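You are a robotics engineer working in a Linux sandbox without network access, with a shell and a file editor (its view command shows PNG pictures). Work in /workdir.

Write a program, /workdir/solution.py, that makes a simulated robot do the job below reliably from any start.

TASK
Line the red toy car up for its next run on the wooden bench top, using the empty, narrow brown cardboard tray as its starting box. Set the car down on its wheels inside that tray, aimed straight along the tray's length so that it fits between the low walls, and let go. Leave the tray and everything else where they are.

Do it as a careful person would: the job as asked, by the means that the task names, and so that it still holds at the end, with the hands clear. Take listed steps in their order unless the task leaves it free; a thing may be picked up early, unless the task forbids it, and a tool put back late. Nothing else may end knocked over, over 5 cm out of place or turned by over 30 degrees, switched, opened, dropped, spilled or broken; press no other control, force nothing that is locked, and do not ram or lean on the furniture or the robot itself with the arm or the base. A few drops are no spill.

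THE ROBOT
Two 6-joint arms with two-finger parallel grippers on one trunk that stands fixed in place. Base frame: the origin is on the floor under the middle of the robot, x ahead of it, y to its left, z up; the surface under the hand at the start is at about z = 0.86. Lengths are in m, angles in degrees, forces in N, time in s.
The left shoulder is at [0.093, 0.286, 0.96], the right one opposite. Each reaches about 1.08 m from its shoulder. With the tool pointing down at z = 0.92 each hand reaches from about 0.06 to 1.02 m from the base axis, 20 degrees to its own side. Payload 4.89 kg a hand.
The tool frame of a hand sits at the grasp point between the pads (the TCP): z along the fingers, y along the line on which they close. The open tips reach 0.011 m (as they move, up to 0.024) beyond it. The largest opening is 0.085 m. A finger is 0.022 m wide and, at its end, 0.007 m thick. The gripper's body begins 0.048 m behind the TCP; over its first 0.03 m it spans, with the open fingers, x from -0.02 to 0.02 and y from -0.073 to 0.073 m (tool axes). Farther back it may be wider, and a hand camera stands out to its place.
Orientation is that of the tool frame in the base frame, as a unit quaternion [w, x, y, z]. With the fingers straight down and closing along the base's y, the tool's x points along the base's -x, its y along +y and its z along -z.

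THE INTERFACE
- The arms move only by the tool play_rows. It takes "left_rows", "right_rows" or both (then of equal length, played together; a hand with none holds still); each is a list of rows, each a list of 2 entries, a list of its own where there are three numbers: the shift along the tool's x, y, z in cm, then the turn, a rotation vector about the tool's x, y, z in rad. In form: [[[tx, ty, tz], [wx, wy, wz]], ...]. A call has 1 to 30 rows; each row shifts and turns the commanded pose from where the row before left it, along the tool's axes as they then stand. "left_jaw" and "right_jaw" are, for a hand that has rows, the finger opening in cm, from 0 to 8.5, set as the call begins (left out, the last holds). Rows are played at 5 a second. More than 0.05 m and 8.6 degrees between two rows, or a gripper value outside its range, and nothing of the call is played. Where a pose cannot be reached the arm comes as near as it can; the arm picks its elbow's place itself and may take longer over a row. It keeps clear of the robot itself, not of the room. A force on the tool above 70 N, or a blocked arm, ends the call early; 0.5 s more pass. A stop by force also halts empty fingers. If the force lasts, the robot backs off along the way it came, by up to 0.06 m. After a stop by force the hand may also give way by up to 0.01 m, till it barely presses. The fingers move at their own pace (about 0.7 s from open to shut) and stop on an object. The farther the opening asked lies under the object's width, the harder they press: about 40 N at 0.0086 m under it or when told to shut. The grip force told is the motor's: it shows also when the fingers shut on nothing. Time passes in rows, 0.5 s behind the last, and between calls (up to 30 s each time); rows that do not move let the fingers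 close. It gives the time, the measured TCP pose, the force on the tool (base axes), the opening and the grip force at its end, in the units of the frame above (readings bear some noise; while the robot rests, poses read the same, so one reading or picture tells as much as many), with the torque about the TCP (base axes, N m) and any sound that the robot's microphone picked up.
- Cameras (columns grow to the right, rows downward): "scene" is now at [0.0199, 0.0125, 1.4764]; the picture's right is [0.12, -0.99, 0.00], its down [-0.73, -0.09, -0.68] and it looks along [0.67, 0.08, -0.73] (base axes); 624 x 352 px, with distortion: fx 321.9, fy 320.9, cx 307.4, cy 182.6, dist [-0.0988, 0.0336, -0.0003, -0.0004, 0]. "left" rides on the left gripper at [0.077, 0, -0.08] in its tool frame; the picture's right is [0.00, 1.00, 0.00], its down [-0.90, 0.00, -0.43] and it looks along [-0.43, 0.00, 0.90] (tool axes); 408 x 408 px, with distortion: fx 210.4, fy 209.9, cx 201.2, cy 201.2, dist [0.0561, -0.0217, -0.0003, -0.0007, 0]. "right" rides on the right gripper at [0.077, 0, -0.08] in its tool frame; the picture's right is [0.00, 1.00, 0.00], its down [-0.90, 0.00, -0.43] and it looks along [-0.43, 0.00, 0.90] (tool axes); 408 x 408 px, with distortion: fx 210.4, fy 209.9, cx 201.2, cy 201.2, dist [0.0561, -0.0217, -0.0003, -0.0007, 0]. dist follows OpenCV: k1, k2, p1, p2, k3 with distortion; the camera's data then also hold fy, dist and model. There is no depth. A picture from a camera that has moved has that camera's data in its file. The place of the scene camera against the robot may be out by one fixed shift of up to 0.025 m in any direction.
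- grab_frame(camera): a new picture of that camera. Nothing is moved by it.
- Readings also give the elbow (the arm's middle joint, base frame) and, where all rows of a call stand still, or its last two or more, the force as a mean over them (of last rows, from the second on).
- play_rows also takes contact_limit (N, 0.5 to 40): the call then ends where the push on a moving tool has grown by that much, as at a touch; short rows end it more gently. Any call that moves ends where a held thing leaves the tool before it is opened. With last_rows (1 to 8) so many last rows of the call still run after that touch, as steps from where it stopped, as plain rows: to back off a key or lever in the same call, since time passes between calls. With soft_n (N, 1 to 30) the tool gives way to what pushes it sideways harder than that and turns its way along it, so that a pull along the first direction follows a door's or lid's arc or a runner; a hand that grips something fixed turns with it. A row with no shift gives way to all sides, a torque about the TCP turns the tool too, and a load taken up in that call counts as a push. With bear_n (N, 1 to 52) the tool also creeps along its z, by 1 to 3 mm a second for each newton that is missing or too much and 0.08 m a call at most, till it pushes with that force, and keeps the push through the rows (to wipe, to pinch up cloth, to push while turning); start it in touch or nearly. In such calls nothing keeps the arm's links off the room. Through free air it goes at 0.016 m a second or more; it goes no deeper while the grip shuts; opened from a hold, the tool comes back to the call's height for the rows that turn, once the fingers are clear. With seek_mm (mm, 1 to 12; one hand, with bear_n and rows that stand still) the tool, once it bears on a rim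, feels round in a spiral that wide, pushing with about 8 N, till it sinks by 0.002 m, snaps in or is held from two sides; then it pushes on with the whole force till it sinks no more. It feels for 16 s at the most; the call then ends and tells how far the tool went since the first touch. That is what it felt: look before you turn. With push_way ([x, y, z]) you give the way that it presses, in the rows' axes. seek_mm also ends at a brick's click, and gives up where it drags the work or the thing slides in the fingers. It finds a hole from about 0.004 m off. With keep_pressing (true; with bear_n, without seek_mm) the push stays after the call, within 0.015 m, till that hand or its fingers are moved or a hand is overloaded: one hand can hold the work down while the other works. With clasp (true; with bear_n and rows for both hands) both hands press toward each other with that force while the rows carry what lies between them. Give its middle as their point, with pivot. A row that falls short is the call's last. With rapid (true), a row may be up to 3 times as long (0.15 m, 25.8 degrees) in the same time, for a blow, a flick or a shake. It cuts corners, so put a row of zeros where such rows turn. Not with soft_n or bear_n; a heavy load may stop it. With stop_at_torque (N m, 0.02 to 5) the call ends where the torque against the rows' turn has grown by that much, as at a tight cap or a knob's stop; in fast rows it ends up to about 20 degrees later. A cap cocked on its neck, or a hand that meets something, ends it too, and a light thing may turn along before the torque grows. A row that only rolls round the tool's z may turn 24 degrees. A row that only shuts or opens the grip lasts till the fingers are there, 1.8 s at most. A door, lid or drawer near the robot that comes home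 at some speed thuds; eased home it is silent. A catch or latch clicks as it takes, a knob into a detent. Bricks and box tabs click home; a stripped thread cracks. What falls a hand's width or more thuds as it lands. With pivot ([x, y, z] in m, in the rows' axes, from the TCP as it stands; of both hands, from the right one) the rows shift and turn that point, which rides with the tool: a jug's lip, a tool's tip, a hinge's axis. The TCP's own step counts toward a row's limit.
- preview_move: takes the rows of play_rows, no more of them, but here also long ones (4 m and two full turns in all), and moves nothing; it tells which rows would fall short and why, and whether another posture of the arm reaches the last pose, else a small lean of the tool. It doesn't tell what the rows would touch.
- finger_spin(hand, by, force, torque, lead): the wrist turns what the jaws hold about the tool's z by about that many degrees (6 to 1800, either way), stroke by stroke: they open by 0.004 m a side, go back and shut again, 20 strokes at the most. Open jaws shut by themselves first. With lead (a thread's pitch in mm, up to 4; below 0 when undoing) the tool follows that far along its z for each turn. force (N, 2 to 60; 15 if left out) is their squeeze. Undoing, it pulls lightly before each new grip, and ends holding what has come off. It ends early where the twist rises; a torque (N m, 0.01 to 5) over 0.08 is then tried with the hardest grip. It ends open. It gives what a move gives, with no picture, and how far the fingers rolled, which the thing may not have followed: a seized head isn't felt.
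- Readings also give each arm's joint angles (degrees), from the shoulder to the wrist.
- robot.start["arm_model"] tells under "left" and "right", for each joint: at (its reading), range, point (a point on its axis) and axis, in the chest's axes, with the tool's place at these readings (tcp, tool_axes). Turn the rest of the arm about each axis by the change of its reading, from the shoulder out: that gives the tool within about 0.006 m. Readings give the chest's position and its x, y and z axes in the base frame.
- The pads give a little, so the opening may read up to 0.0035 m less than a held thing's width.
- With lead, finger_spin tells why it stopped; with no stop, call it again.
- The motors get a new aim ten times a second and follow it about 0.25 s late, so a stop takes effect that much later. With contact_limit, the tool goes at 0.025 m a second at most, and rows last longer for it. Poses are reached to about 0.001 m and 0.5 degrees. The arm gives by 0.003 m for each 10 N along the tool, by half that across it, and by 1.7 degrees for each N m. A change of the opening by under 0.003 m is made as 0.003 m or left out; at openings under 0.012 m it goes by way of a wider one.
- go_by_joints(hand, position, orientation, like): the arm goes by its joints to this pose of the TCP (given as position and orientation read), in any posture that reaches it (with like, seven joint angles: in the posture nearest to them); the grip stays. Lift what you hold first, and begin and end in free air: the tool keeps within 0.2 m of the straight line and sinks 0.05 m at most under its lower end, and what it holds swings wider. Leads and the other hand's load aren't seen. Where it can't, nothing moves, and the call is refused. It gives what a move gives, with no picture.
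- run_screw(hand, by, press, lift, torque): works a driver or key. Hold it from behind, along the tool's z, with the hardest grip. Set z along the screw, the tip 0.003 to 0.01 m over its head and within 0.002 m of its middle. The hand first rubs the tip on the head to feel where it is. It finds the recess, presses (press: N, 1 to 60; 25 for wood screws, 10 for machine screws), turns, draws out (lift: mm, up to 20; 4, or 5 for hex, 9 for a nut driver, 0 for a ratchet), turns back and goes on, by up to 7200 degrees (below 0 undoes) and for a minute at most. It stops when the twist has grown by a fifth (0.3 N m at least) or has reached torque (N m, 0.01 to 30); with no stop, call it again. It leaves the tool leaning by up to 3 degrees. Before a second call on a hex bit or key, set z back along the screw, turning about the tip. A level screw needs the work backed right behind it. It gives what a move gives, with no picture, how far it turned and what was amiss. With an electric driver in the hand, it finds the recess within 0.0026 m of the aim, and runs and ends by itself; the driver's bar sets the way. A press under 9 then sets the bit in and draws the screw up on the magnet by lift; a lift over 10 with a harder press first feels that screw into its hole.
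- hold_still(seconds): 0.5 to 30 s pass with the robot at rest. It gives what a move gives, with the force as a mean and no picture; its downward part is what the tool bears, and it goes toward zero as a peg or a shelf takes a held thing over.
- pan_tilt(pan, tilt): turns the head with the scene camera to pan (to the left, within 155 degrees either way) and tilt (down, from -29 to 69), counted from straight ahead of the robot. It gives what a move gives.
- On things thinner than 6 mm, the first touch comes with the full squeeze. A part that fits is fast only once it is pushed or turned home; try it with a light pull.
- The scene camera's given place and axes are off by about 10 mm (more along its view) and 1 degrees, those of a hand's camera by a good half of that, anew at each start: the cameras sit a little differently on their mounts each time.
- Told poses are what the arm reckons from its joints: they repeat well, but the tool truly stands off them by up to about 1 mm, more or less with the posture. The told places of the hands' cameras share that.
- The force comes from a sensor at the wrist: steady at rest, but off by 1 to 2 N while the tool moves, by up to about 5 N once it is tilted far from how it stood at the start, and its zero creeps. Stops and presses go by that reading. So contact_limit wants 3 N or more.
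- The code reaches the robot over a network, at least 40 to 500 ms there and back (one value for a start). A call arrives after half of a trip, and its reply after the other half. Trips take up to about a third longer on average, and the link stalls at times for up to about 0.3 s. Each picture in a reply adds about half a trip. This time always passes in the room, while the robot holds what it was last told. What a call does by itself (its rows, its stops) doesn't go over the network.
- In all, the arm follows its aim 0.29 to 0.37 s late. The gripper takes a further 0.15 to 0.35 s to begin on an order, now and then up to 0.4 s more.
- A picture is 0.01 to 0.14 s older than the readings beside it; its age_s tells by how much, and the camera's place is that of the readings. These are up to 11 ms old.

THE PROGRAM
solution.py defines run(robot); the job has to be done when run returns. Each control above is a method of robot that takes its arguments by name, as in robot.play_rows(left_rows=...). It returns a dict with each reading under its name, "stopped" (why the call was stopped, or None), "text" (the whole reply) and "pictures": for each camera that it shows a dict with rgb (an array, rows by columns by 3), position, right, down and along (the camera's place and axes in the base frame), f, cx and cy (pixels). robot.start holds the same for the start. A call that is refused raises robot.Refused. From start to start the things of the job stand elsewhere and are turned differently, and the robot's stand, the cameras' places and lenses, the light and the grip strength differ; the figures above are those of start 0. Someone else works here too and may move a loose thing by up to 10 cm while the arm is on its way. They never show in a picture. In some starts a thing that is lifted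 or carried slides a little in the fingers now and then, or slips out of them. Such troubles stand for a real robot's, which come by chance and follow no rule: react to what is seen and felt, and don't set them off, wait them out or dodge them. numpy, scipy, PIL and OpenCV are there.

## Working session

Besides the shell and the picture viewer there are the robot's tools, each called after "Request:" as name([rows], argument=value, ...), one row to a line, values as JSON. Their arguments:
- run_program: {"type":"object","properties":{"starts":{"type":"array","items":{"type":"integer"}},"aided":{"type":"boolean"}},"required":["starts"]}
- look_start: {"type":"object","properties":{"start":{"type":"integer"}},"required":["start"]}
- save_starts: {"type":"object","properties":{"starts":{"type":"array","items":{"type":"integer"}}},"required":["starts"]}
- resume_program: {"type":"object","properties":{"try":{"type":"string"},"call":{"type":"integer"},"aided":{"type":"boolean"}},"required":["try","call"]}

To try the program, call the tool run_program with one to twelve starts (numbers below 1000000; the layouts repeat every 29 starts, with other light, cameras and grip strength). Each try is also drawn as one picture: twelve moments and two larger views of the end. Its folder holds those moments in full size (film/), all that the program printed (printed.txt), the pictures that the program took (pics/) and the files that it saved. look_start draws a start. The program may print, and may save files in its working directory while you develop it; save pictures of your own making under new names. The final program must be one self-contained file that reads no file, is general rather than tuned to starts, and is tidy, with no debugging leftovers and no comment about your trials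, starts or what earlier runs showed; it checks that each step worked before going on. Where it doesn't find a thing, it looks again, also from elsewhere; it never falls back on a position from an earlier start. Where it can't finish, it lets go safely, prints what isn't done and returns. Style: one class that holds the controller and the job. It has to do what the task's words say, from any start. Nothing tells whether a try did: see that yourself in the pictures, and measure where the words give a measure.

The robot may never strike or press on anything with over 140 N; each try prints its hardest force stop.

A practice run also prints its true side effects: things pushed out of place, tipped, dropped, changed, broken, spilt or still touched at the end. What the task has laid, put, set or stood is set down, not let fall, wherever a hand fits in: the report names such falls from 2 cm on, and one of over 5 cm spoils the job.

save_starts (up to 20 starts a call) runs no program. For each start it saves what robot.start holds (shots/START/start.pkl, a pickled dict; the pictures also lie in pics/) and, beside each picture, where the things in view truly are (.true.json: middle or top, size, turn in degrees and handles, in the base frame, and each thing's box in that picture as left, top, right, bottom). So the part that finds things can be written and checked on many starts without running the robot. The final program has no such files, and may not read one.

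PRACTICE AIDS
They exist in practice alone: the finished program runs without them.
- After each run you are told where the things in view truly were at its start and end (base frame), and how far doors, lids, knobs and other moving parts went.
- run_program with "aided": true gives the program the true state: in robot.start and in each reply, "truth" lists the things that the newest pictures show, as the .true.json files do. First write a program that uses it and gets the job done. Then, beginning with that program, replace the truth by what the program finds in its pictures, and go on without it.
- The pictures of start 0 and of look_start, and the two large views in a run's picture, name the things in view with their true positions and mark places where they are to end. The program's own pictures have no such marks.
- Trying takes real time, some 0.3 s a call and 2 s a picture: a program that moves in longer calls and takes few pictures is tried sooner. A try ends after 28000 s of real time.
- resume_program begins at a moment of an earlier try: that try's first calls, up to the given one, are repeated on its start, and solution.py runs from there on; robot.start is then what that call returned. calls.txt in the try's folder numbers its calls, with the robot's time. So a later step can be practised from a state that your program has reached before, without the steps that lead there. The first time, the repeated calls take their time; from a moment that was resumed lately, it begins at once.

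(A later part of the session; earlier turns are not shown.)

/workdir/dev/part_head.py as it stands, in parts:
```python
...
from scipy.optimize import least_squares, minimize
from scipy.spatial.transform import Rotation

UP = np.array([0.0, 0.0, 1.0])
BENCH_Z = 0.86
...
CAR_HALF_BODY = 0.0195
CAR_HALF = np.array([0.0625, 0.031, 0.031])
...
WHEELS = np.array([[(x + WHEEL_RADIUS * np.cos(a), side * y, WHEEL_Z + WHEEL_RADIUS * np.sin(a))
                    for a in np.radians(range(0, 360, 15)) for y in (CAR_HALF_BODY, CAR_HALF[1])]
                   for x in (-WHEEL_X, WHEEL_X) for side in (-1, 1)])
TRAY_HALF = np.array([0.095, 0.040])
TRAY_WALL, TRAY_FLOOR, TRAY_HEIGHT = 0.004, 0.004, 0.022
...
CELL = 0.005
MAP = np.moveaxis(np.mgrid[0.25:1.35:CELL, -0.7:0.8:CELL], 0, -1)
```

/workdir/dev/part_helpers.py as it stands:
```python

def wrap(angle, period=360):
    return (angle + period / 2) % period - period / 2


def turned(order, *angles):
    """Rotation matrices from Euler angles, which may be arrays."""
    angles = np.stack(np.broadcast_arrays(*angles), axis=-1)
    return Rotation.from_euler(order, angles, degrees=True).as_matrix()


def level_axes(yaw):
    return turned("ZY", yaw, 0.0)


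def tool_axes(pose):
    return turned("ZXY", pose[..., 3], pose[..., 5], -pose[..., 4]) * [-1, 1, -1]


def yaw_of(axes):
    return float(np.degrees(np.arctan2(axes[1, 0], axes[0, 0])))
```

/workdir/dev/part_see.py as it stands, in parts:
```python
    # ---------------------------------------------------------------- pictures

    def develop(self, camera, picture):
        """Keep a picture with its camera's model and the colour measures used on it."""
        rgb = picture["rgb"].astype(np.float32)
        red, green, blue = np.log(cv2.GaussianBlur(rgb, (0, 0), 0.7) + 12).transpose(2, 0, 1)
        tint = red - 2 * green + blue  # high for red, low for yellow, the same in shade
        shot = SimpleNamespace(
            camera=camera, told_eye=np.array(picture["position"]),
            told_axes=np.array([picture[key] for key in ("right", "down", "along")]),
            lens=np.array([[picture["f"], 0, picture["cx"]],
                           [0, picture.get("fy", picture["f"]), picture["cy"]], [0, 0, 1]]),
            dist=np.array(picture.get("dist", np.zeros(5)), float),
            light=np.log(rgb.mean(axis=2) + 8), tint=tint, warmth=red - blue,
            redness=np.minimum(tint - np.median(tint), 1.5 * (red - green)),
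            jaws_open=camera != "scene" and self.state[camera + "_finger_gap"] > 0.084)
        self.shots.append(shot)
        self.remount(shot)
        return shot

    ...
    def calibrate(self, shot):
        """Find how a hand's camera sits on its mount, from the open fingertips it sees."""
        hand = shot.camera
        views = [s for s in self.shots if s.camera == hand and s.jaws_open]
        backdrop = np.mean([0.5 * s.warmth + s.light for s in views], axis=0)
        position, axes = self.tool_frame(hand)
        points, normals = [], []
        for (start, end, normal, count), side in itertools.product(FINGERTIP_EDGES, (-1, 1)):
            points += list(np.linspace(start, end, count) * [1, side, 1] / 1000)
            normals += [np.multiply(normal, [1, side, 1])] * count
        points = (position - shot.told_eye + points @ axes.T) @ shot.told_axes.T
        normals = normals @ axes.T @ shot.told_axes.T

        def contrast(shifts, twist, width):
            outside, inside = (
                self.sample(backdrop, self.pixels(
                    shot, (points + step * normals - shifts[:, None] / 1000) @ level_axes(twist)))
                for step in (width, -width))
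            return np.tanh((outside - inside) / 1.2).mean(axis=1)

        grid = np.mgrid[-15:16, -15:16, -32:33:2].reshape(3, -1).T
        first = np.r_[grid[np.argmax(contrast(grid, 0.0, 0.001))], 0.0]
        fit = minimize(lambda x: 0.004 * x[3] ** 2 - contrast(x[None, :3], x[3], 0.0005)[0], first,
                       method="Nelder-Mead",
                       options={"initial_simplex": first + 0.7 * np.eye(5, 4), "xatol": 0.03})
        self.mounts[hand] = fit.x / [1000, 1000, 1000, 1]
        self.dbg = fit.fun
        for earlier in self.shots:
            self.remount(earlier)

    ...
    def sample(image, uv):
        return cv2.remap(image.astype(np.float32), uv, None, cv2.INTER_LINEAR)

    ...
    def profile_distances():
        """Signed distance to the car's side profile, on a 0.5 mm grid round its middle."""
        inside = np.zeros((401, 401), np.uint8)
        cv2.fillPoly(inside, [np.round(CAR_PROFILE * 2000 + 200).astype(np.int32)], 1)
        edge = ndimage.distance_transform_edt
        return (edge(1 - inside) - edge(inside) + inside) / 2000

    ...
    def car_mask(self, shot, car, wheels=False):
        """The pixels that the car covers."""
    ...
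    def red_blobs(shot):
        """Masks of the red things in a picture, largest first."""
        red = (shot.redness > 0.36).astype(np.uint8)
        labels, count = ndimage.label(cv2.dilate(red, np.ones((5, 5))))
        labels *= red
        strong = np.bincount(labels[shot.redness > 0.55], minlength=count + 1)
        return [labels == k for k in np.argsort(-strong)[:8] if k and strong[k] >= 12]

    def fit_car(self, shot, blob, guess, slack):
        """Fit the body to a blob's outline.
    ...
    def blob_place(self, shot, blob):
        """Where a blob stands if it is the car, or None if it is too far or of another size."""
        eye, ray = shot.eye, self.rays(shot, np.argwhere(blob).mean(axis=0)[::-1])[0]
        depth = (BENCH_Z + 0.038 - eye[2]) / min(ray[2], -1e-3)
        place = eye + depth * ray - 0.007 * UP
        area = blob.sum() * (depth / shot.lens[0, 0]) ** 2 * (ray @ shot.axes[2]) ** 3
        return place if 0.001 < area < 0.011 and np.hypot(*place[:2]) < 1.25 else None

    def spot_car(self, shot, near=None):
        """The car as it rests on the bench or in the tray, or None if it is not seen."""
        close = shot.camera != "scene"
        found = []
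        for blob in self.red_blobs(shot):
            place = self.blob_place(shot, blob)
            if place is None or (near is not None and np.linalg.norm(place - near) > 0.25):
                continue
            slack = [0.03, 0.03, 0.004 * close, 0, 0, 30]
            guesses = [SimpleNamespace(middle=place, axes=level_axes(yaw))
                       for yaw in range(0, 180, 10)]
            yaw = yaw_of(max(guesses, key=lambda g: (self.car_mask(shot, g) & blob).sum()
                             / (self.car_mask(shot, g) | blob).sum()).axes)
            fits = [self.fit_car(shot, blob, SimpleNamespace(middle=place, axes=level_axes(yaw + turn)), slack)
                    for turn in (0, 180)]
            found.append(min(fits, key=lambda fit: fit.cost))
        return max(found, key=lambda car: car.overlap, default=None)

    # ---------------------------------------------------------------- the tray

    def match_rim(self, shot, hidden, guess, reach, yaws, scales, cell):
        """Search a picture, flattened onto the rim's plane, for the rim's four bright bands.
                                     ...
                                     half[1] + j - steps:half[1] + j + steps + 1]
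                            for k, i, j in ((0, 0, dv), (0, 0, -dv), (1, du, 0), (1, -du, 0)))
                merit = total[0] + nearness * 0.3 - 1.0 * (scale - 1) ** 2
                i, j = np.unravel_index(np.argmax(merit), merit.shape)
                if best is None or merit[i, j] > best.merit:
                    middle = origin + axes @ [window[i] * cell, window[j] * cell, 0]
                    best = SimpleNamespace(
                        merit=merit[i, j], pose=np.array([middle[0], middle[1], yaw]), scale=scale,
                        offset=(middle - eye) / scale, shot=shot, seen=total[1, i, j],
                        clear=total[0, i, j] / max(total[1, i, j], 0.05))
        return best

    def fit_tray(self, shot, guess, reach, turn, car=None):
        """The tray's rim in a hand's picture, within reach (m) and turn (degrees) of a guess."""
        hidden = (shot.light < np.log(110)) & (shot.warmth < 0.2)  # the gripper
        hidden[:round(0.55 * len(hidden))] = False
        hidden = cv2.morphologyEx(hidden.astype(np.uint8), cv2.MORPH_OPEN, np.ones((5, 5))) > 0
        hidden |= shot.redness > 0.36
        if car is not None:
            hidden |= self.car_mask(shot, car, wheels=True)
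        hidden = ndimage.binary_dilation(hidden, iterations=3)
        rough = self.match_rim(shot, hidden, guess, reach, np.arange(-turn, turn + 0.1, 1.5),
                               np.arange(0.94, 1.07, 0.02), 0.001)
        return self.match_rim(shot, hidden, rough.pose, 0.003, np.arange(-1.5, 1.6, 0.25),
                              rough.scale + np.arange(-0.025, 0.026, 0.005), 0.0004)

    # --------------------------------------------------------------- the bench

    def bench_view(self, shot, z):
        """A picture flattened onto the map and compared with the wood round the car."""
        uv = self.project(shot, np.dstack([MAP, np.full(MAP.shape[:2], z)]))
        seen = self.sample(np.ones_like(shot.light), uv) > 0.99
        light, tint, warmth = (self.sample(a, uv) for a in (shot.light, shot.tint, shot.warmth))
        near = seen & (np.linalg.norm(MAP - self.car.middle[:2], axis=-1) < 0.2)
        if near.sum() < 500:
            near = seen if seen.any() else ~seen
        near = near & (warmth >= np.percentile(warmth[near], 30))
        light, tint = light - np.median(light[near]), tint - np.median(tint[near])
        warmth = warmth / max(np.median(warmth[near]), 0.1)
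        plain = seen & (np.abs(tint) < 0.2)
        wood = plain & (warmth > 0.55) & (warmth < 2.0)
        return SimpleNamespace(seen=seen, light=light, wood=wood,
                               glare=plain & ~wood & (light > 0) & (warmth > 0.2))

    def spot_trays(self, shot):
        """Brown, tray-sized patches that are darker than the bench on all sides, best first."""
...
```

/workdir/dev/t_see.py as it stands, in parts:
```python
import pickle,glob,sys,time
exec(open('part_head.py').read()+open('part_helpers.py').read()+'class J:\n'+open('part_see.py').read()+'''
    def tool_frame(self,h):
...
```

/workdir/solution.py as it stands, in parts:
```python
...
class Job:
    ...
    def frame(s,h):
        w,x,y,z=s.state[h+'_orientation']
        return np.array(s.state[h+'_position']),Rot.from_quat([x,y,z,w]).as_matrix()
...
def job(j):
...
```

```bash
cd /workdir/dev; python3 - <<'E'
s=open('part_see.py').read()
s=s.replace("        self.dbg = fit.fun\n","")
# resting poses of the car
a=s.index('    def spot_car'); b=s.index('    # ---------------------------------------------------------------- the tray')
s=s[:a]+'''    def fit_resting(self, shot, blob, place, roll, slack):
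        """The best fit, at any yaw, of a car that lies rolled by so much about its length."""
        def overlap(guess):
            body = self.car_mask(shot, guess)
            return (body & blob).sum() / (body | blob).sum()

        def guess(yaw):
            return SimpleNamespace(middle=place, axes=turned("ZX", yaw, roll))

        yaw = max(range(0, 360, 15), key=lambda yaw: overlap(guess(yaw)))
        return min((self.fit_car(shot, blob, guess(yaw + turn), slack) for turn in (0, 180)),
                   key=lambda fit: fit.cost)

    def spot_car(self, shot, near=None):
        """The car where it rests, or None if it is not seen."""
        found = []
        for blob in self.red_blobs(shot):
            place = self.blob_place(shot, blob)
            if place is None or (near is not None and np.linalg.norm(place - near) > 0.25):
                continue
            close = shot.camera != "scene"
            car = self.fit_resting(shot, blob, place, 0, [0.03, 0.03, 0.004 * close, 0, 0, 30])
            if close and car.cost > GOOD_FIT:
                askew = min((self.fit_resting(shot, blob, place, roll, [0.03, 0.03, 0.008, 15, 10, 30])
                             for roll in (0, 100, -100, 180)), key=lambda fit: fit.cost)
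                car = askew if askew.cost < 0.6 * car.cost else car
            found.append(car)
        return max((car for car in found if car.overlap > 0.35), key=lambda car: car.overlap,
                   default=None)

'''+s[b:]
a=s.index('    def fit_tray'); b=s.index('    # --------------------------------------------------------------- the bench')
s=s[:a]+'''    def fit_tray(self, shot, guess, reach, turn):
        """The tray's rim in a hand's picture, within reach (m) and turn (degrees) of a guess."""
        hidden = self.hidden_pixels(shot)
        rough = self.match_rim(shot, hidden, guess, reach, np.arange(-turn, turn + 0.1, 1.5),
                               np.arange(0.955, 1.05, 0.015), 0.002 if reach > 0.02 else 0.001)
        return self.match_rim(shot, hidden, rough.pose, 0.003, np.arange(-1.5, 1.6, 0.25),
                              rough.scale + np.arange(-0.02, 0.021, 0.005), 0.0004)

    def hidden_pixels(self, shot):
        """Where the gripper or the car covers a hand's picture."""
        dull = (shot.light < np.log(110)) & (shot.warmth < 0.2)
        dull[:round(0.55 * len(dull))] = False
        hidden = ndimage.binary_opening(dull, np.ones((5, 5))) | (shot.redness > 0.36)
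        if shot.car is not None:
            hidden |= self.car_mask(shot, shot.car, wheels=True)
        return ndimage.binary_dilation(hidden, iterations=3)

'''+s[b:]
s=s.replace('''            jaws_open=camera''','''            car=None, jaws_open=camera''')
s=s.replace('''                        offset=(middle - eye) / scale, shot=shot, seen=total[1, i, j],''','''                        shot=shot, seen=total[1, i, j],''')
s=s.replace('''        seen = self.sample(np.ones_like(shot.light), uv) > 0.99
''','''        hidden = self.hidden_pixels(shot) & (shot.camera != "scene")
        seen = self.sample(~hidden, uv) > 0.99
''')
s+='''
    def map_obstacles(self):
        """Columns of points over whatever the hands' cameras never saw as bare bench.

        Their height is guessed from their width.
        """
        views = [self.bench_view(shot, BENCH_Z) for shot in self.shots
                 if shot.jaws_open and shot.eye[2] > BENCH_Z + 0.17]
        wood = np.any([view.wood for view in views], axis=0)
        bare = wood | np.any([view.glare for view in views], axis=0)
        labels, _ = ndimage.label(ndimage.binary_opening(wood, np.ones((5, 5))))
        labels[labels != np.argmax(np.r_[0, np.bincount(labels.ravel())[1:]])] = 0
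        bench = np.zeros(bare.shape, np.uint8)
        if labels.any():
            cv2.fillConvexPoly(bench, cv2.convexHull(np.argwhere(labels.T).astype(np.int32)), 1)
        taken = np.any([view.seen for view in views], axis=0) & ~bare & (bench > 0)
        for middle, yaw, half in ((self.car.middle[:2], yaw_of(self.car.axes), CAR_HALF[:2]),
                                  (self.tray.pose[:2], self.tray.pose[2], TRAY_HALF)):
            taken &= outside_box(MAP, middle, yaw, half) > 0.012
        taken = ndimage.binary_opening(taken, np.ones((5, 5)))
        radius = ndimage.distance_transform_edt(ndimage.binary_fill_holes(taken)) * CELL
        height = taken * np.clip(3 * ndimage.maximum_filter(radius, 25), 0.05, 0.17)
        points = [(*place, BENCH_Z + z) for z in np.arange(0.02, 0.18, 0.02)
                  for place in MAP[::2, ::2][height[::2, ::2] > z - 0.01]]
        self.obstacles = cKDTree(points) if points else None

    def free_places(self):
        """Places on the bench with room for the car, as the head camera sees it now."""
        shot = self.look("scene")
        view = self.bench_view(shot, BENCH_Z)
        bare = ndimage.binary_closing(view.wood & (view.light > -0.6), np.ones((2, 2)))
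        trays = [pose for merit, pose in self.spot_trays(shot) if merit > 0.25]
        for pose in trays + [self.tray.pose]:
            bare &= outside_box(MAP, pose[:2], pose[2], TRAY_HALF) > 0
        room = ndimage.distance_transform_edt(bare) * CELL
        roomy = (room > 0.085) & (np.linalg.norm(MAP - self.picked_at, axis=-1) < 0.3)
        return MAP[::4, ::4][roomy[::4, ::4]], room[::4, ::4][roomy[::4, ::4]]

'''
open('part_see.py','w').write(s)
h=open('part_head.py').read()
h=h.replace('from scipy.spatial.transform','from scipy.spatial import cKDTree\nfrom scipy.spatial.transform')
h+='''# The arms. The wrist's middle lies HAND_LENGTH behind the TCP, beside the arm's plane.
SIDE = {"left": 1, "right": -1}
HAND_LENGTH, WRIST_LINK, WRIST_OFFSET, ARM_REACH, WRIST_SPIN = 0.242, 0.100, 0.134, 0.811, 166
CAMERA_PLACE = np.array([0.077, 0.0, -0.080])
FINGER_REACH = 0.021  # of the tips beyond the TCP, when they hold the car
# Balls (x, y, z, radius) that enclose a hand, in the tool's frame.
HAND_BALLS = np.array([(0, 0.048, 0, 0.016), (0, -0.048, 0, 0.016), (0, 0.052, -0.05, 0.025),
                       (0, -0.052, -0.05, 0.025), (0.077, 0, -0.088, 0.028), (0, 0, -0.10, 0.045),
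                       (0, 0, -0.17, 0.045), (0, 0, -HAND_LENGTH, 0.065)])

CARRY_HEIGHT = 0.046  # of the wheels over the bench: clear of the rim, yet no long way down
GOOD_FIT = 45  # cost of an outline fit up to which no other pose of the car is tried
CLEAR_RIM = 0.35  # how clear a rim must be to count as the tray's
ATTEMPTS = 8
'''
open('part_head.py','w').write(h)
p=open('part_helpers.py').read()
p+='''def outside_box(points, middle, yaw, half):
    """How far points (x, y) lie outside a rectangle; below zero inside it."""
    return (np.abs((points - middle) @ level_axes(yaw)[:2, :2]) - half).max(axis=-1)


def backed_off(pose, distance):
    """A hand pose drawn back along the fingers."""
    return pose - np.r_[distance * tool_axes(pose)[:, 2], 0, 0, 0]


'''
open('part_helpers.py','w').write(p.replace('\n\n\n\n','\n\n\n'))
E
cat > part_move.py <<'E'
    # ------------------------------------------------------------------ motion

    def tool_frame(self, hand):
        w, x, y, z = self.state[hand + "_orientation"]
        return np.array(self.state[hand + "_position"]), Rotation.from_quat([x, y, z, w]).as_matrix()

    def pose(self, hand):
        position, axes = self.tool_frame(hand)
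        heading, roll, pitch = Rotation.from_matrix(axes * [-1, 1, -1]).as_euler("ZXY", degrees=True)
        return np.r_[position, heading, -pitch, roll]

    def posture(self, hand, poses):
        """For hand poses: the way the arm points, how far it is overstretched, its wrist's spin."""
        axes = tool_axes(poses)
        fingers = axes[..., 2]
        wrist = poses[..., :3] - HAND_LENGTH * fingers - self.arm_bases[hand]
        radius = np.maximum(np.hypot(wrist[..., 0], wrist[..., 1]), 2 * WRIST_OFFSET)
        bearing = (np.arctan2(wrist[..., 1], wrist[..., 0])
                   + SIDE[hand] * np.arcsin(WRIST_OFFSET / radius))
        way = np.stack([np.cos(bearing), np.sin(bearing), 0 * bearing], axis=-1)
        link = np.cross(fingers, np.cross(UP, way))
        bend = np.linalg.norm(link, axis=-1)
        link /= bend[..., None]
        forearm_end = wrist - WRIST_LINK * link
        return SimpleNamespace(
            bearing=np.degrees(bearing), way=way, bend=bend,
            excess=np.hypot((forearm_end * way).sum(axis=-1), forearm_end[..., 2]) - ARM_REACH,
            spin=np.degrees(np.arccos(np.clip(-(link * axes[..., 0]).sum(axis=-1), -1, 1))))

    def reachable(self, hand, poses):
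        arm = self.posture(hand, poses)
        return (arm.excess < 0) & (arm.spin < WRIST_SPIN) & (arm.bend > 0.6)

    def path(self, hand, start, goal, step=0.04, turn=7.0):
        """Poses along a line, with the wrist turning within its range and drawn into reach."""
        ends = np.array([start, goal], float)
        bearing = self.posture(hand, ends).bearing
        ends[:, 3] = bearing + wrap(ends[:, 3] - bearing).clip(-WRIST_SPIN - 6, WRIST_SPIN + 6)
        change = ends[1] - ends[0]
        count = int(max(np.linalg.norm(change[:3]) / step, np.linalg.norm(change[3:]) / turn)) + 1
        poses = np.linspace(ends[0], ends[1], count + 1)[1:]
        for _ in range(3):
            arm = self.posture(hand, poses)
            poses[:, :3] -= np.maximum(arm.excess - 0.002, 0)[:, None] * arm.way
        return poses

    def follow(self, hand, poses, **options):
        """Move a hand through poses. True if it arrived without being stopped."""
        position, axes = self.tool_frame(hand)
        rows = []
        for pose in poses:
            shift = pose[:3] - position
            turn = Rotation.from_matrix(axes.T @ tool_axes(pose)).as_rotvec()
            parts = int(max(np.linalg.norm(shift) / 0.048, np.linalg.norm(turn) / 0.145)) + 1
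            for _ in range(parts):
                rows.append([(shift @ axes * 100 / parts).tolist(), (turn / parts).tolist()])
                axes = axes @ Rotation.from_rotvec(turn / parts).as_matrix()
            position = pose[:3]
        for first in range(0, len(rows), 30):
            self.state = self.robot.play_rows(**{hand + "_rows": rows[first:first + 30]}, **options)
            if self.state["stopped"]:
                return False
        return np.linalg.norm(self.tool_frame(hand)[0] - position) < 0.006

    def move(self, hand, goal, step=0.04, **options):
        return self.follow(hand, self.path(hand, self.pose(hand), goal, step), **options)

    def set_jaws(self, hand, opening):
        self.state = self.robot.play_rows(**{hand + "_rows": [[[0, 0, 0], [0, 0, 0]]],
                                             hand + "_jaw": 100 * opening})

    def look(self, camera):
        shot = self.develop(camera, self.robot.grab_frame(camera=camera)["pictures"][camera])
        if shot.jaws_open:
            self.calibrate(shot)
        return shot

    def let_go(self, hand):
        """Open the fingers and draw them back from what lies between them."""
        self.set_jaws(hand, min(max(self.state[hand + "_finger_gap"] + 0.022, 0.06), 0.085))
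        self.held = None
        self.move(hand, backed_off(self.pose(hand), 0.08), step=0.02)
        self.set_jaws(hand, 0.085)

    def park(self, hand):
        """Take a hand up and aside, out of the head's view and the other arm's way."""
        goal = np.array([0.40, 0.45 * SIDE[hand], 1.17, 0, 0, 0])
        pose = self.pose(hand)
        if pose[2] < 1.05:
            self.move(hand, np.r_[pose[:2], 1.09, pose[3:]])
        if np.linalg.norm(pose[:3] - goal[:3]) > 0.01:
            self.move(hand, goal)

    # ---------------------------------------------------------------- planning

    @staticmethod
    def grip_poses(middle, heading, lean):
        """Hand poses with the fingertips between the axles, higher than the tray's rim."""
        poses = np.stack(np.broadcast_arrays(*middle, heading, lean, 0.0), axis=-1)
        poses[..., :3] -= FINGER_REACH * tool_axes(poses)[..., 2]
        poses[..., 2] += 0.011 * np.abs(np.sin(np.radians(lean))) - 0.006
        return poses

    def crowding(self, poses, laden=False):
        """A cost that grows as the hand, or the car in it, comes near other things."""
        if self.obstacles is None:
            return 0.0
        balls = poses[:, None, :3] + np.einsum("pij,bj->pbi", tool_axes(poses), HAND_BALLS[:, :3])
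        gap = (self.obstacles.query(balls)[0] - HAND_BALLS[:, 3]).min()
        if laden:
            ends = [poses[:, :3] + end * level_axes(poses[:, 3])[..., 0] - 0.02 * UP
                    for end in (-0.035, 0.035)]
            gap = min(gap, self.obstacles.query(ends)[0].min() - 0.04)
        return 2000 * max(0.02 - gap, 0)

    def plan_grip(self, favoured=None):
        """Choose the hand and grip that take the car to the tray most easily.

        Far off, the fingers must lean to reach it, and may have to take it at a skew, so that
        it swivels as they shut. A grip that cannot go on to the tray is the last choice.
        """
        turn, lean, skew = (a.ravel() for a in np.meshgrid(
            (0, 180), np.arange(-45, 46, 5), np.arange(-30, 31, 10)))
        lift = np.r_[CARRY_HEIGHT * UP, 0, 0, 0]
        grips = self.grip_poses(self.car.middle, yaw_of(self.car.axes) + turn + skew, lean)
        strain = np.abs(lean) + 0.4 * np.maximum(lean, 0) + 2 * np.abs(skew)
        options = []
        for hand in SIDE:
            usable = self.reachable(hand, grips) & self.reachable(hand, grips + lift / 2)
            for flip in (0, 180):
                places = self.grip_poses([*self.tray.pose[:2], BENCH_Z + CAR_HALF[2]],
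                                         self.tray.pose[2] + flip, lean) + lift
                direct = self.reachable(hand, places)
                cost = strain + 150 * ~direct - 15 * (hand == favoured)
                options += [(cost[k], hand, grips[k], places[k], direct[k])
                            for k in np.flatnonzero(usable)]
        best = None
        for cost, hand, grip, place, direct in sorted(options, key=lambda option: option[0]):
            if best is not None and cost >= best.cost:
                break
            cost += self.crowding(np.array([backed_off(grip, d) for d in (0, 0.05, 0.1, 0.15)]))
            if direct:
                way = self.path(hand, grip + lift, place)
                cost += 0.5 * len(way) + self.crowding(np.vstack([way, place - lift]), laden=True)
            if best is None or cost < best.cost:
                best = SimpleNamespace(cost=cost, hand=hand, grip=grip, heading=place[3])
        return best

    def view_pose(self, hand, place, yaw, distance):
        """A pose from which a hand's camera sees a place on the bench, along a line at yaw."""
        options = []
        for turn, lean in itertools.product((0, 180), range(-40, 41, 10)):
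            pose = np.array([place[0], place[1], BENCH_Z + 0.01, yaw + turn, lean, 0])
            pose[:3] -= tool_axes(pose) @ (CAMERA_PLACE + distance * np.array([-0.27, 0, 0.963]))
            pose[2] = max(pose[2], BENCH_Z + distance - 0.10)
            way = self.path(hand, self.pose(hand), pose)
            miss = np.linalg.norm(way[-1, :3] - pose[:3]) + abs(wrap(way[-1, 3] - pose[3])) / 500
            options.append((abs(lean + 10) + 25 * (turn > 0) + 1500 * miss + self.crowding(way),
                            way[-1]))
        return min(options, key=lambda option: option[0])[1]

    def held_car(self, position, axes):
        """Where the held car is with the tool at a position and axes."""
        return SimpleNamespace(middle=position + axes @ self.held.middle, axes=axes @ self.held.axes)

    @staticmethod
    def wheel_height(car):
        return (car.middle + WHEELS @ car.axes.T)[..., 2].min() - BENCH_Z

    def holding_pose(self, hand, place, heading, height):
        """The hand pose that holds the car over a place, its wheels so high over the bench."""
        pose = np.r_[0, 0, 0, heading, self.held.lean, 0]
        car = self.held_car(np.zeros(3), tool_axes(pose))
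        pose[:3] = [*(place[:2] - car.middle[:2]), height - self.wheel_height(car)]
        return pose

E
cat > part_job.py <<'E'
class CarParker:
    """Finds the car and the tray, puts the one into the other, and checks the result."""

    def __init__(self, robot):
        self.robot, self.state = robot, robot.start
        chest = np.array(self.state["chest position"])
        self.arm_bases = {hand: chest + robot.start["arm_model"][hand]["point"][0] for hand in SIDE}
        self.profile = self.profile_distances()
        self.mounts = {camera: np.zeros(4) for camera in (*SIDE, "scene")}
        self.shots = []
        self.hand = "left"
        self.car = self.tray = self.held = self.picked_at = self.obstacles = None
        for hand in SIDE:
            self.develop(hand, robot.start["pictures"][hand])

    # ----------------------------------------------------------------- the job

    def run(self):
        for _ in range(ATTEMPTS):
            try:
                self.attempt()
                print("Done: the car stands on its wheels in the tray, along its length.")
                return
            except (RuntimeError, self.robot.Refused) as trouble:
                print(f"Setback: {trouble}")
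            self.make_safe()
        print("Not done: the car is not lined up in the tray.")

    def attempt(self):
        """One go at the whole job. A step that does not work raises RuntimeError."""
        self.find_car()
        self.find_tray()
        if self.picked_at is not None and self.is_parked():
            return
        plan = self.approach_car()
        self.pick_up(plan.grip)
        self.put_in_tray(plan.heading)
        self.let_go(self.hand)
        self.view(self.tray.pose, 0.27)
        if not self.is_parked():
            raise RuntimeError("the car is not seen standing straight in the tray")

    def make_safe(self):
        """Empty the hand, setting the car down first if it is still held."""
        try:
            if self.held is not None:
                self.set_aside()
        except (RuntimeError, self.robot.Refused) as trouble:
            print(f"Setback: {trouble}")
            if self.held is not None:
                self.touch_down(0.0)
        if self.state[self.hand + "_finger_gap"] < 0.08 or self.pose(self.hand)[2] < BENCH_Z + 0.1:
            self.let_go(self.hand)

    def use(self, hand):
        if hand != self.hand:
            self.park(self.hand)
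        self.hand = hand

    def view(self, pose, distance):
        """Take a picture of a place (x, y, yaw) with the working hand."""
        self.move(self.hand, self.view_pose(self.hand, pose[:2], pose[2], distance))
        return self.look(self.hand)

    def search_views(self):
        """Pictures of the bench: from the head, then from each hand in turn."""
        for hand in sorted(SIDE, key=lambda hand: hand != self.hand):
            self.park(hand)
        for pan, tilt in ((5, 38), (25, 42), (-20, 42)):
            self.state = self.robot.pan_tilt(pan=pan, tilt=tilt)
            yield self.look("scene")
        for hand, y in (("left", 0.35), ("left", 0.1), ("right", -0.1)):
            self.use(hand)
            self.move(hand, np.array([0.68, y, 1.17, 0, 5, 0]))
            yield self.look(hand)

    def find_car(self):
        for shot in self.search_views():
            shot.car = self.spot_car(shot)
            if shot.car is not None:
                self.car = shot.car
                return
        raise RuntimeError("the car is not to be seen")

    def tray_guesses(self):
        """Rough poses of the tray: where it last was, then what the pictures suggest."""
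        latest = self.shots[-1]
        if self.tray is not None:
            yield self.tray.pose
        for shot in itertools.chain([latest], self.search_views()):
            for _, pose in self.spot_trays(shot)[:2]:
                yield pose

    def find_tray(self):
        """Measure the tray from above, with the hand that is likely to do the job."""
        for guess in itertools.islice(self.tray_guesses(), 8):
            for _ in range(3):
                self.tray = SimpleNamespace(pose=guess)
                self.map_obstacles()
                plan = self.plan_grip(self.hand if self.picked_at is not None else None)
                self.use(plan.hand if plan else "left")
                shot = self.view(np.r_[guess[:2], plan.heading if plan else guess[2]], 0.24)
                shot.car = self.spot_car(shot, self.car.middle)
                tray = self.fit_tray(shot, guess, 0.12, 60)
                if tray.clear < CLEAR_RIM:
                    break
                if (tray.seen > 0.6 and np.linalg.norm(tray.pose[:2] - guess[:2]) < 0.05
                        and abs(tray.pose[2] - guess[2]) < 20):
                    self.tray = tray
                    return
                guess = tray.pose
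        self.tray = None
        raise RuntimeError("the tray is not to be seen")

    def is_parked(self):
        """Whether the latest picture shows all four wheels down between the tray's walls."""
        shot = self.shots[-1]
        car = shot.car = self.spot_car(shot, np.r_[self.tray.pose[:2], BENCH_Z])
        if car is None:
            return False
        tray = self.fit_tray(shot, self.tray.pose, 0.03, 9)
        wheels = (car.middle + WHEELS @ car.axes.T)[..., :2]
        overhang = outside_box(wheels, tray.pose[:2], tray.pose[2], TRAY_HALF - TRAY_WALL).max()
        return (tray.clear > CLEAR_RIM and overhang < 0.002 and car.axes[2, 2] > 0.985
                and abs(wrap(yaw_of(car.axes) - tray.pose[2], 180)) < 8
                and self.wheel_height(car) < TRAY_FLOOR + 0.009)

    def sight_car(self):
        """Look at the car again with the working hand. Returns how far off it was thought."""
        shot = self.look(self.hand)
        before, shot.car = self.car, self.spot_car(shot, self.car.middle)
        if shot.car is None:
            raise RuntimeError("the car is no longer where it was")
        self.car = shot.car
        turn = abs(wrap(yaw_of(self.car.axes) - yaw_of(before.axes), 180))
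        return np.linalg.norm(self.car.middle - before.middle) + 0.06 * np.radians(turn)

    def approach_car(self):
        """Close in on the car, looking and planning anew until it stands just before the fingers."""
        distance = 0.15
        for _ in range(8):
            self.map_obstacles()
            plan = self.plan_grip(self.hand)
            if plan is None:
                if distance < 0.15:
                    raise RuntimeError("the car is out of reach")
                self.view(np.r_[self.car.middle[:2], 0], 0.3)
                self.sight_car()
                distance = 0.14
                continue
            if plan.hand != self.hand or abs(wrap(plan.grip[3] - self.pose(self.hand)[3])) > 45:
                distance = 0.15
            self.use(plan.hand)
            if distance == 0.15 and self.pose(self.hand)[2] < BENCH_Z + 0.12:
                self.move(self.hand, backed_off(self.pose(self.hand), 0.08))
            self.move(self.hand, backed_off(plan.grip, distance))
            error = self.sight_car()
            if self.car.axes[2, 2] < 0.75:
                raise RuntimeError("the car has fallen over")
            if distance == 0.07 and error < 0.012:
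                skew = wrap(plan.grip[3] - yaw_of(self.car.axes), 180)
                heading = plan.grip[3] - (skew if abs(skew) < 5 else 0)
                plan.grip = self.grip_poses(self.car.middle, heading, plan.grip[4])
                return plan
            distance = 0.07 if error < 0.06 else 0.15
        raise RuntimeError("the car does not stay in one place")

    def pick_up(self, grip):
        hand = self.hand
        self.move(hand, backed_off(grip, 0.055))
        if not self.move(hand, grip, step=0.005, contact_limit=8):
            raise RuntimeError("the fingers met something on the way to the car")
        shot = self.look(hand)
        seen = self.refit_car(shot, self.car, [0.01, 0.01, 0.004, 3, 3, 8])
        if seen is None or np.linalg.norm((seen.middle - self.car.middle)[:2]) > 0.012:
            raise RuntimeError("the car is not between the fingers")
        shot.car = seen
        self.set_jaws(hand, 0.0)
        self.picked_at = self.car.middle[:2]
        if abs(self.state[hand + "_finger_gap"] - 2 * CAR_HALF_BODY) > 0.006:
            raise RuntimeError("the fingers did not close on the car's sides")
        position, axes = self.tool_frame(hand)
        heading = grip[3] + 180 * (abs(wrap(yaw_of(self.car.axes) - grip[3])) > 90)
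        self.held = SimpleNamespace(middle=(self.car.middle - position) @ axes * [1, 0, 1],
                                    axes=axes.T @ level_axes(heading), lean=grip[4])
        self.move(hand, grip + np.r_[CARRY_HEIGHT * UP, 0, 0, 0], step=0.012)
        self.check_grip()

    def refit_car(self, shot, guess, slack):
        """The car near where it is expected, or None if it is not there."""
        expected = self.car_mask(shot, guess)
        blobs = [blob for blob in self.red_blobs(shot) if (blob & expected).any()]
        if not blobs:
            return None
        car = self.fit_car(shot, np.any(blobs, axis=0), guess, slack)
        return car if car.overlap > 0.55 else None

    def check_grip(self):
        """See that the car is still held, and how it now sits between the fingers."""
        hand = self.hand
        if self.state[hand + "_finger_gap"] > 2 * CAR_HALF_BODY - 0.008:
            shot = self.look(hand)
            position, axes = self.tool_frame(hand)
            car = self.refit_car(shot, self.held_car(position, axes), [0.01, 0.002, 0.015, 0, 4, 1])
            if car is not None and position[2] - car.middle[2] < 0.050:
                self.held.middle = (car.middle - position) @ axes * [1, 0, 1]
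                self.held.axes = axes.T @ car.axes
                self.car = shot.car = car
                return shot
        self.held = None
        raise RuntimeError("the car slipped out of the fingers")

    def carry(self, place, heading):
        """Carry the car low to a place, in stretches with a look at the grip after each.

        Over the tray the stretches are short, since a car that has sunk would drag it along.
        """
        hand = self.hand
        for _ in range(25):
            pose, goal = self.pose(hand), self.holding_pose(hand, place, heading, CARRY_HEIGHT)
            way = self.path(hand, pose, goal, step=0.02, turn=6)
            if np.linalg.norm(way[-1, :3] - pose[:3]) < 0.004 and abs(wrap(way[-1, 3] - pose[3])) < 2:
                return
            if goal[2] - pose[2] > 0.005:
                way = self.path(hand, pose, np.r_[pose[:2], goal[2], pose[3:]], step=0.012)
            cars = [self.held_car(p[:3], tool_axes(p)) for p in (pose, *way)]
            wheels = np.array([(car.middle + WHEELS[:, 1::8] @ car.axes.T)[..., :2] for car in cars])
            travel = np.linalg.norm(np.diff(wheels, axis=0), axis=-1).max(axis=(1, 2))
            gap = outside_box(wheels[1:], self.tray.pose[:2], self.tray.pose[2], TRAY_HALF)
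            risk = np.cumsum(travel * np.where(gap.min(axis=(1, 2)) < 0.008, 1.0, 0.3))
            self.follow(hand, way[:max(np.count_nonzero(risk < 0.045), 1)])
            self.check_grip()
        raise RuntimeError("the hand does not get to its goal")

    def check_tray(self):
        """Compare the tray with the latest picture. False if it had to be corrected."""
        shot, pose = self.shots[-1], self.tray.pose
        here, elsewhere = self.fit_tray(shot, pose, 0.005, 1.5), self.fit_tray(shot, pose, 0.13, 45)
        if elsewhere.clear > 0.5 and elsewhere.seen > 0.2 and elsewhere.merit > 1.3 * here.merit + 0.02:
            self.tray = elsewhere
            return False
        if here.clear < CLEAR_RIM:
            raise RuntimeError("the tray is no longer where it was")
        sideways = (here.pose - pose)[:2] @ level_axes(pose[2])[:2, 1]
        if abs(sideways) > 0.003 or abs(here.pose[2] - pose[2]) > 2.5:
            self.tray = here
            return False
        return True

    def touch_down(self, floor):
        """Lower the car until it bears. True if it then stands at the given height."""
        hand = self.hand
        pose = self.pose(hand)
        drop = self.wheel_height(self.held_car(*self.tool_frame(hand))) - floor + 0.010
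        self.move(hand, pose - np.r_[drop * UP, 0, 0, 0], step=0.003, contact_limit=5)
        return bool(self.state["stopped"])

    def put_in_tray(self, heading):
        """Bring the car over the tray and lower it until its wheels stand on the tray's floor."""
        hand = self.hand
        self.tray = self.fit_tray(self.tray.shot, self.tray.pose, 0.012, 3)
        for _ in range(6):
            pose = self.tray.pose
            heading += wrap(pose[2] - heading, 180)
            usable = [h for h in (heading, heading + 180) if self.reachable(
                hand, self.holding_pose(hand, pose, h, CARRY_HEIGHT - 0.01))]
            if not usable:
                raise RuntimeError("the tray is out of reach with this grip")
            heading = usable[0]
            # Unless the camera is low, the car hides the tray from right above it.
            peek = 0.05 * (self.held.lean < 10) * level_axes(heading)[:2, 0]
            self.carry(pose[:2] + peek, heading)
            if not self.check_tray():
                continue
            self.carry(pose[:2], heading)
            self.move(hand, self.holding_pose(hand, pose, heading, TRAY_HEIGHT + 0.012), step=0.006)
            touched = self.touch_down(TRAY_FLOOR)
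            self.check_grip()
            if self.check_tray() and touched and self.wheel_height(self.car) < TRAY_FLOOR + 0.009:
                return
        raise RuntimeError("the car does not go down between the tray's walls")

    def set_aside(self):
        """Set the car down on the bare bench, where the next grip on it is easier."""
        hand = self.hand
        places, room = self.free_places()
        pose, options = self.pose(hand), []
        for place, space in zip([*places, self.picked_at], [*room, 0.0]):
            stretch = np.linalg.norm(place - self.arm_bases["left"][:2])
            for turn in range(-90, 91, 30):
                goal = self.holding_pose(hand, place, pose[3] + turn, CARRY_HEIGHT)
                if self.reachable(hand, goal):
                    options.append((np.linalg.norm(goal[:2] - pose[:2]) + abs(turn) / 900
                                    + 3 * max(stretch - 0.85, 0) - 4 * min(space, 0.12)
                                    + self.crowding(self.path(hand, pose, goal), laden=True) / 100,
                                    place, goal[3]))
        if options:
            self.carry(*min(options, key=lambda option: option[0])[1:])
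        self.touch_down(0.0)

E
cat > build.py <<'E'
import sys
R=lambda n:open('/workdir/dev/'+n).read()
src=R('part_head.py')+'\n'+R('part_helpers.py')+R('part_job.py')+R('part_move.py')+R('part_see.py')+'\ndef run(robot):\n    CarParker(robot).run()\n'
if len(sys.argv)>1: src+=R('trace.py')
if len(sys.argv)>2: src+=R(sys.argv[2])
open('/workdir/solution.py','w').write(src)
E
cat > trace.py <<'E'


# ---- development tracing
import pickle, time
_out=[]; _log=[]
def _f(x):
    if isinstance(x,SimpleNamespace):
        d=vars(x)
        if 'rgb' in d or 'light' in d: return 'shot'
        if 'middle' in d: return f"car{np.round(x.middle,4)} yaw {yaw_of(x.axes):.1f} tilt {np.degrees(np.arccos(min(1,x.axes[2,2]))):.1f} cost {d.get('cost',0):.0f} ov {d.get('overlap',0):.2f}"
        if 'clear' in d: return f"tray{np.round(x.pose,4)} sc {x.scale:.3f} merit {x.merit:.2f} seen {x.seen:.2f} clear {x.clear:.2f}"
        if 'grip' in d: return f"plan {x.hand} cost {x.cost:.0f} {np.round(x.grip,3)} -> {x.heading:.0f}"
    if isinstance(x,np.ndarray): return str(np.round(x,3))
    return str(x)
def _wrap(name,args=False):
    fn=getattr(CarParker,name)
    def w(self,*a,**k):
        r=fn(self,*a,**k)
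        _out.append(f"{self.state['time']:6.1f} {name}({', '.join(map(_f,a[args:])) if args is not False else ''}) {_f(r)}")
        return r
    setattr(CarParker,name,w)
for n in ('spot_car','refit_car','plan_grip','check_tray','touch_down','is_parked','sight_car','set_aside','let_go'): _wrap(n)
_wrap('fit_tray',2)
class _Proxy:
    def __init__(s,r): s.r=r; s.start=r.start; s.Refused=r.Refused; s.last=r.start
    def __getattr__(s,n):
        fn=getattr(s.r,n)
        def w(**k):
            o=fn(**k)
            if n=='grab_frame':
                _log.append(dict(cam=k['camera'],pic=o['pictures'][k['camera']],truth=o.get('truth'),state={a:b for a,b in s.last.items() if a not in('pictures','truth','text')}))
                _out.append(f"       pic {len(_log)-1} {k['camera']} "+' '.join(f"TRUE {t['name']} {t.get('top',t.get('centre'))} {t['yaw']} {t.get('tilt','')}" for t in o.get('truth') or [] if t['name']=='toy car' or (t['name']=='egg tray' and 'top' in t)))
            else:
                s.last=o
                if o.get('stopped'): _out.append(f"{o['time']:6.1f} STOP {o['stopped'][:90]}")
            return o
        return w
def run(robot):
    np.set_printoptions(suppress=True,linewidth=200)
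    j=CarParker(_Proxy(robot))
    try: _go(j)
    finally:
        open('trace.txt','w').write('\n'.join(_out)+'\n'); pickle.dump(dict(start={k:v for k,v in robot.start.items()},log=_log),open('log.pkl','wb'))
def _go(j): j.run()
E
python3 build.py dev; cd ..; python3 -c "import solution"; wc -l solution.py
```

```text
970 solution.py
```

Request:
run_program(starts=[9,22], aided=true)

```text
start 9: the program ran to its end; ended at 61 s after 36 calls; force stops 0; side effects: none; picture: runs/008_start9/film.png
truly, at the start (base frame, m): toy car middle [0.939, -0.038, 0.891], turned -12.0 degrees; egg tray top [0.803, 0.187, 0.864], turned 16.0 degrees; sponge middle [0.61, -0.2, 0.876]; egg boiler start button middle [0.753, -0.185, 0.894], slid to -0.0 (shut 0.0, open 0.002); egg boiler lid middle [0.813, -0.262, 0.974], turned to -0.0 degrees (shut 0.0, open 105.0); rubber duck middle [0.6, 0.023, 0.898], turned 135.0 degrees; egg tray middle [0.803, 0.187, 0.871], turned 16.0 degrees; egg boiler middle [0.813, -0.262, 0.897], turned -135.0 degrees
truly, at the end (base frame, m): toy car middle [0.803, 0.188, 0.895], turned 16.0 degrees; egg tray top [0.803, 0.187, 0.864], turned 16.0 degrees; egg tray middle [0.803, 0.187, 0.871], turned 16.0 degrees; rubber duck middle [0.6, 0.023, 0.898], turned 135.0 degrees; right bench top drawer middle [0.727, -0.083, 0.704], slid to 0.0 (shut 0.0, open 0.52); egg boiler lid middle [0.813, -0.262, 0.974], turned to -0.0 degrees (shut 0.0, open 105.0)
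truly, parts that move: egg boiler start button slides from 0 (shut) to 2 (open) mm: -0 at the start, -0 to -0 on the way, -0 at the end; egg boiler lid turns from 0 (shut) to 105 (open) degrees: -0 at the start, -0 to -0 on the way, -0 at the end; right bench top drawer slides from 0 (shut) to 520 (open) mm: 0 at the start, 0 to 0 on the way, 0 at the end; buckwheat dispenser crank turns from 0 (shut) to 360 (open) degrees: 0 at the start, 0 to 0 on the way, 0 at the end
Done: the car stands on its wheels in the tray, along its length.

start 22: the program ran to its end; ended at 57 s after 42 calls; force stops 0; side effects: none; picture: runs/008_start22/film.png
truly, at the start (base frame, m): toy car middle [0.938, -0.025, 0.891], turned -89.0 degrees; egg tray top [0.81, 0.16, 0.864], turned 144.0 degrees; egg boiler lid middle [0.813, -0.262, 0.974], turned to -0.0 degrees (shut 0.0, open 105.0); sponge middle [0.61, -0.2, 0.876]; egg boiler start button middle [0.753, -0.185, 0.894], slid to -0.0 (shut 0.0, open 0.002); rubber duck middle [0.691, -0.069, 0.898], turned 135.0 degrees; egg boiler middle [0.813, -0.262, 0.897], turned -135.0 degrees; egg boiler cord middle [0.89, -0.44, 0.899]; egg tray middle [0.81, 0.16, 0.871], turned 144.0 degrees
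truly, at the end (base frame, m): toy car middle [0.81, 0.16, 0.895], turned -36.0 degrees; egg tray top [0.81, 0.16, 0.864], turned 144.0 degrees; egg tray middle [0.81, 0.16, 0.871], turned 144.0 degrees; rubber duck middle [0.691, -0.069, 0.898], turned 135.0 degrees; kitchen scale middle [1.117, 0.382, 0.869], turned 135.0 degrees; right bench top drawer middle [0.727, -0.083, 0.704], slid to 0.0 (shut 0.0, open 0.52); sponge middle [0.61, -0.2, 0.876]; egg boiler lid middle [0.813, -0.262, 0.974], turned to -0.0 degrees (shut 0.0, open 105.0)
truly, parts that move: egg boiler lid turns from 0 (shut) to 105 (open) degrees: -0 at the start, -0 to -0 on the way, -0 at the end; egg boiler start button slides from 0 (shut) to 2 (open) mm: -0 at the start, -0 to -0 on the way, -0 at the end; right bench top drawer slides from 0 (shut) to 520 (open) mm: 0 at the start, 0 to 0 on the way, 0 at the end; buckwheat dispenser crank turns from 0 (shut) to 360 (open) degrees: 0 at the start, 0 to 0 on the way, 0 at the end
Done: the car stands on its wheels in the tray, along its length.
```

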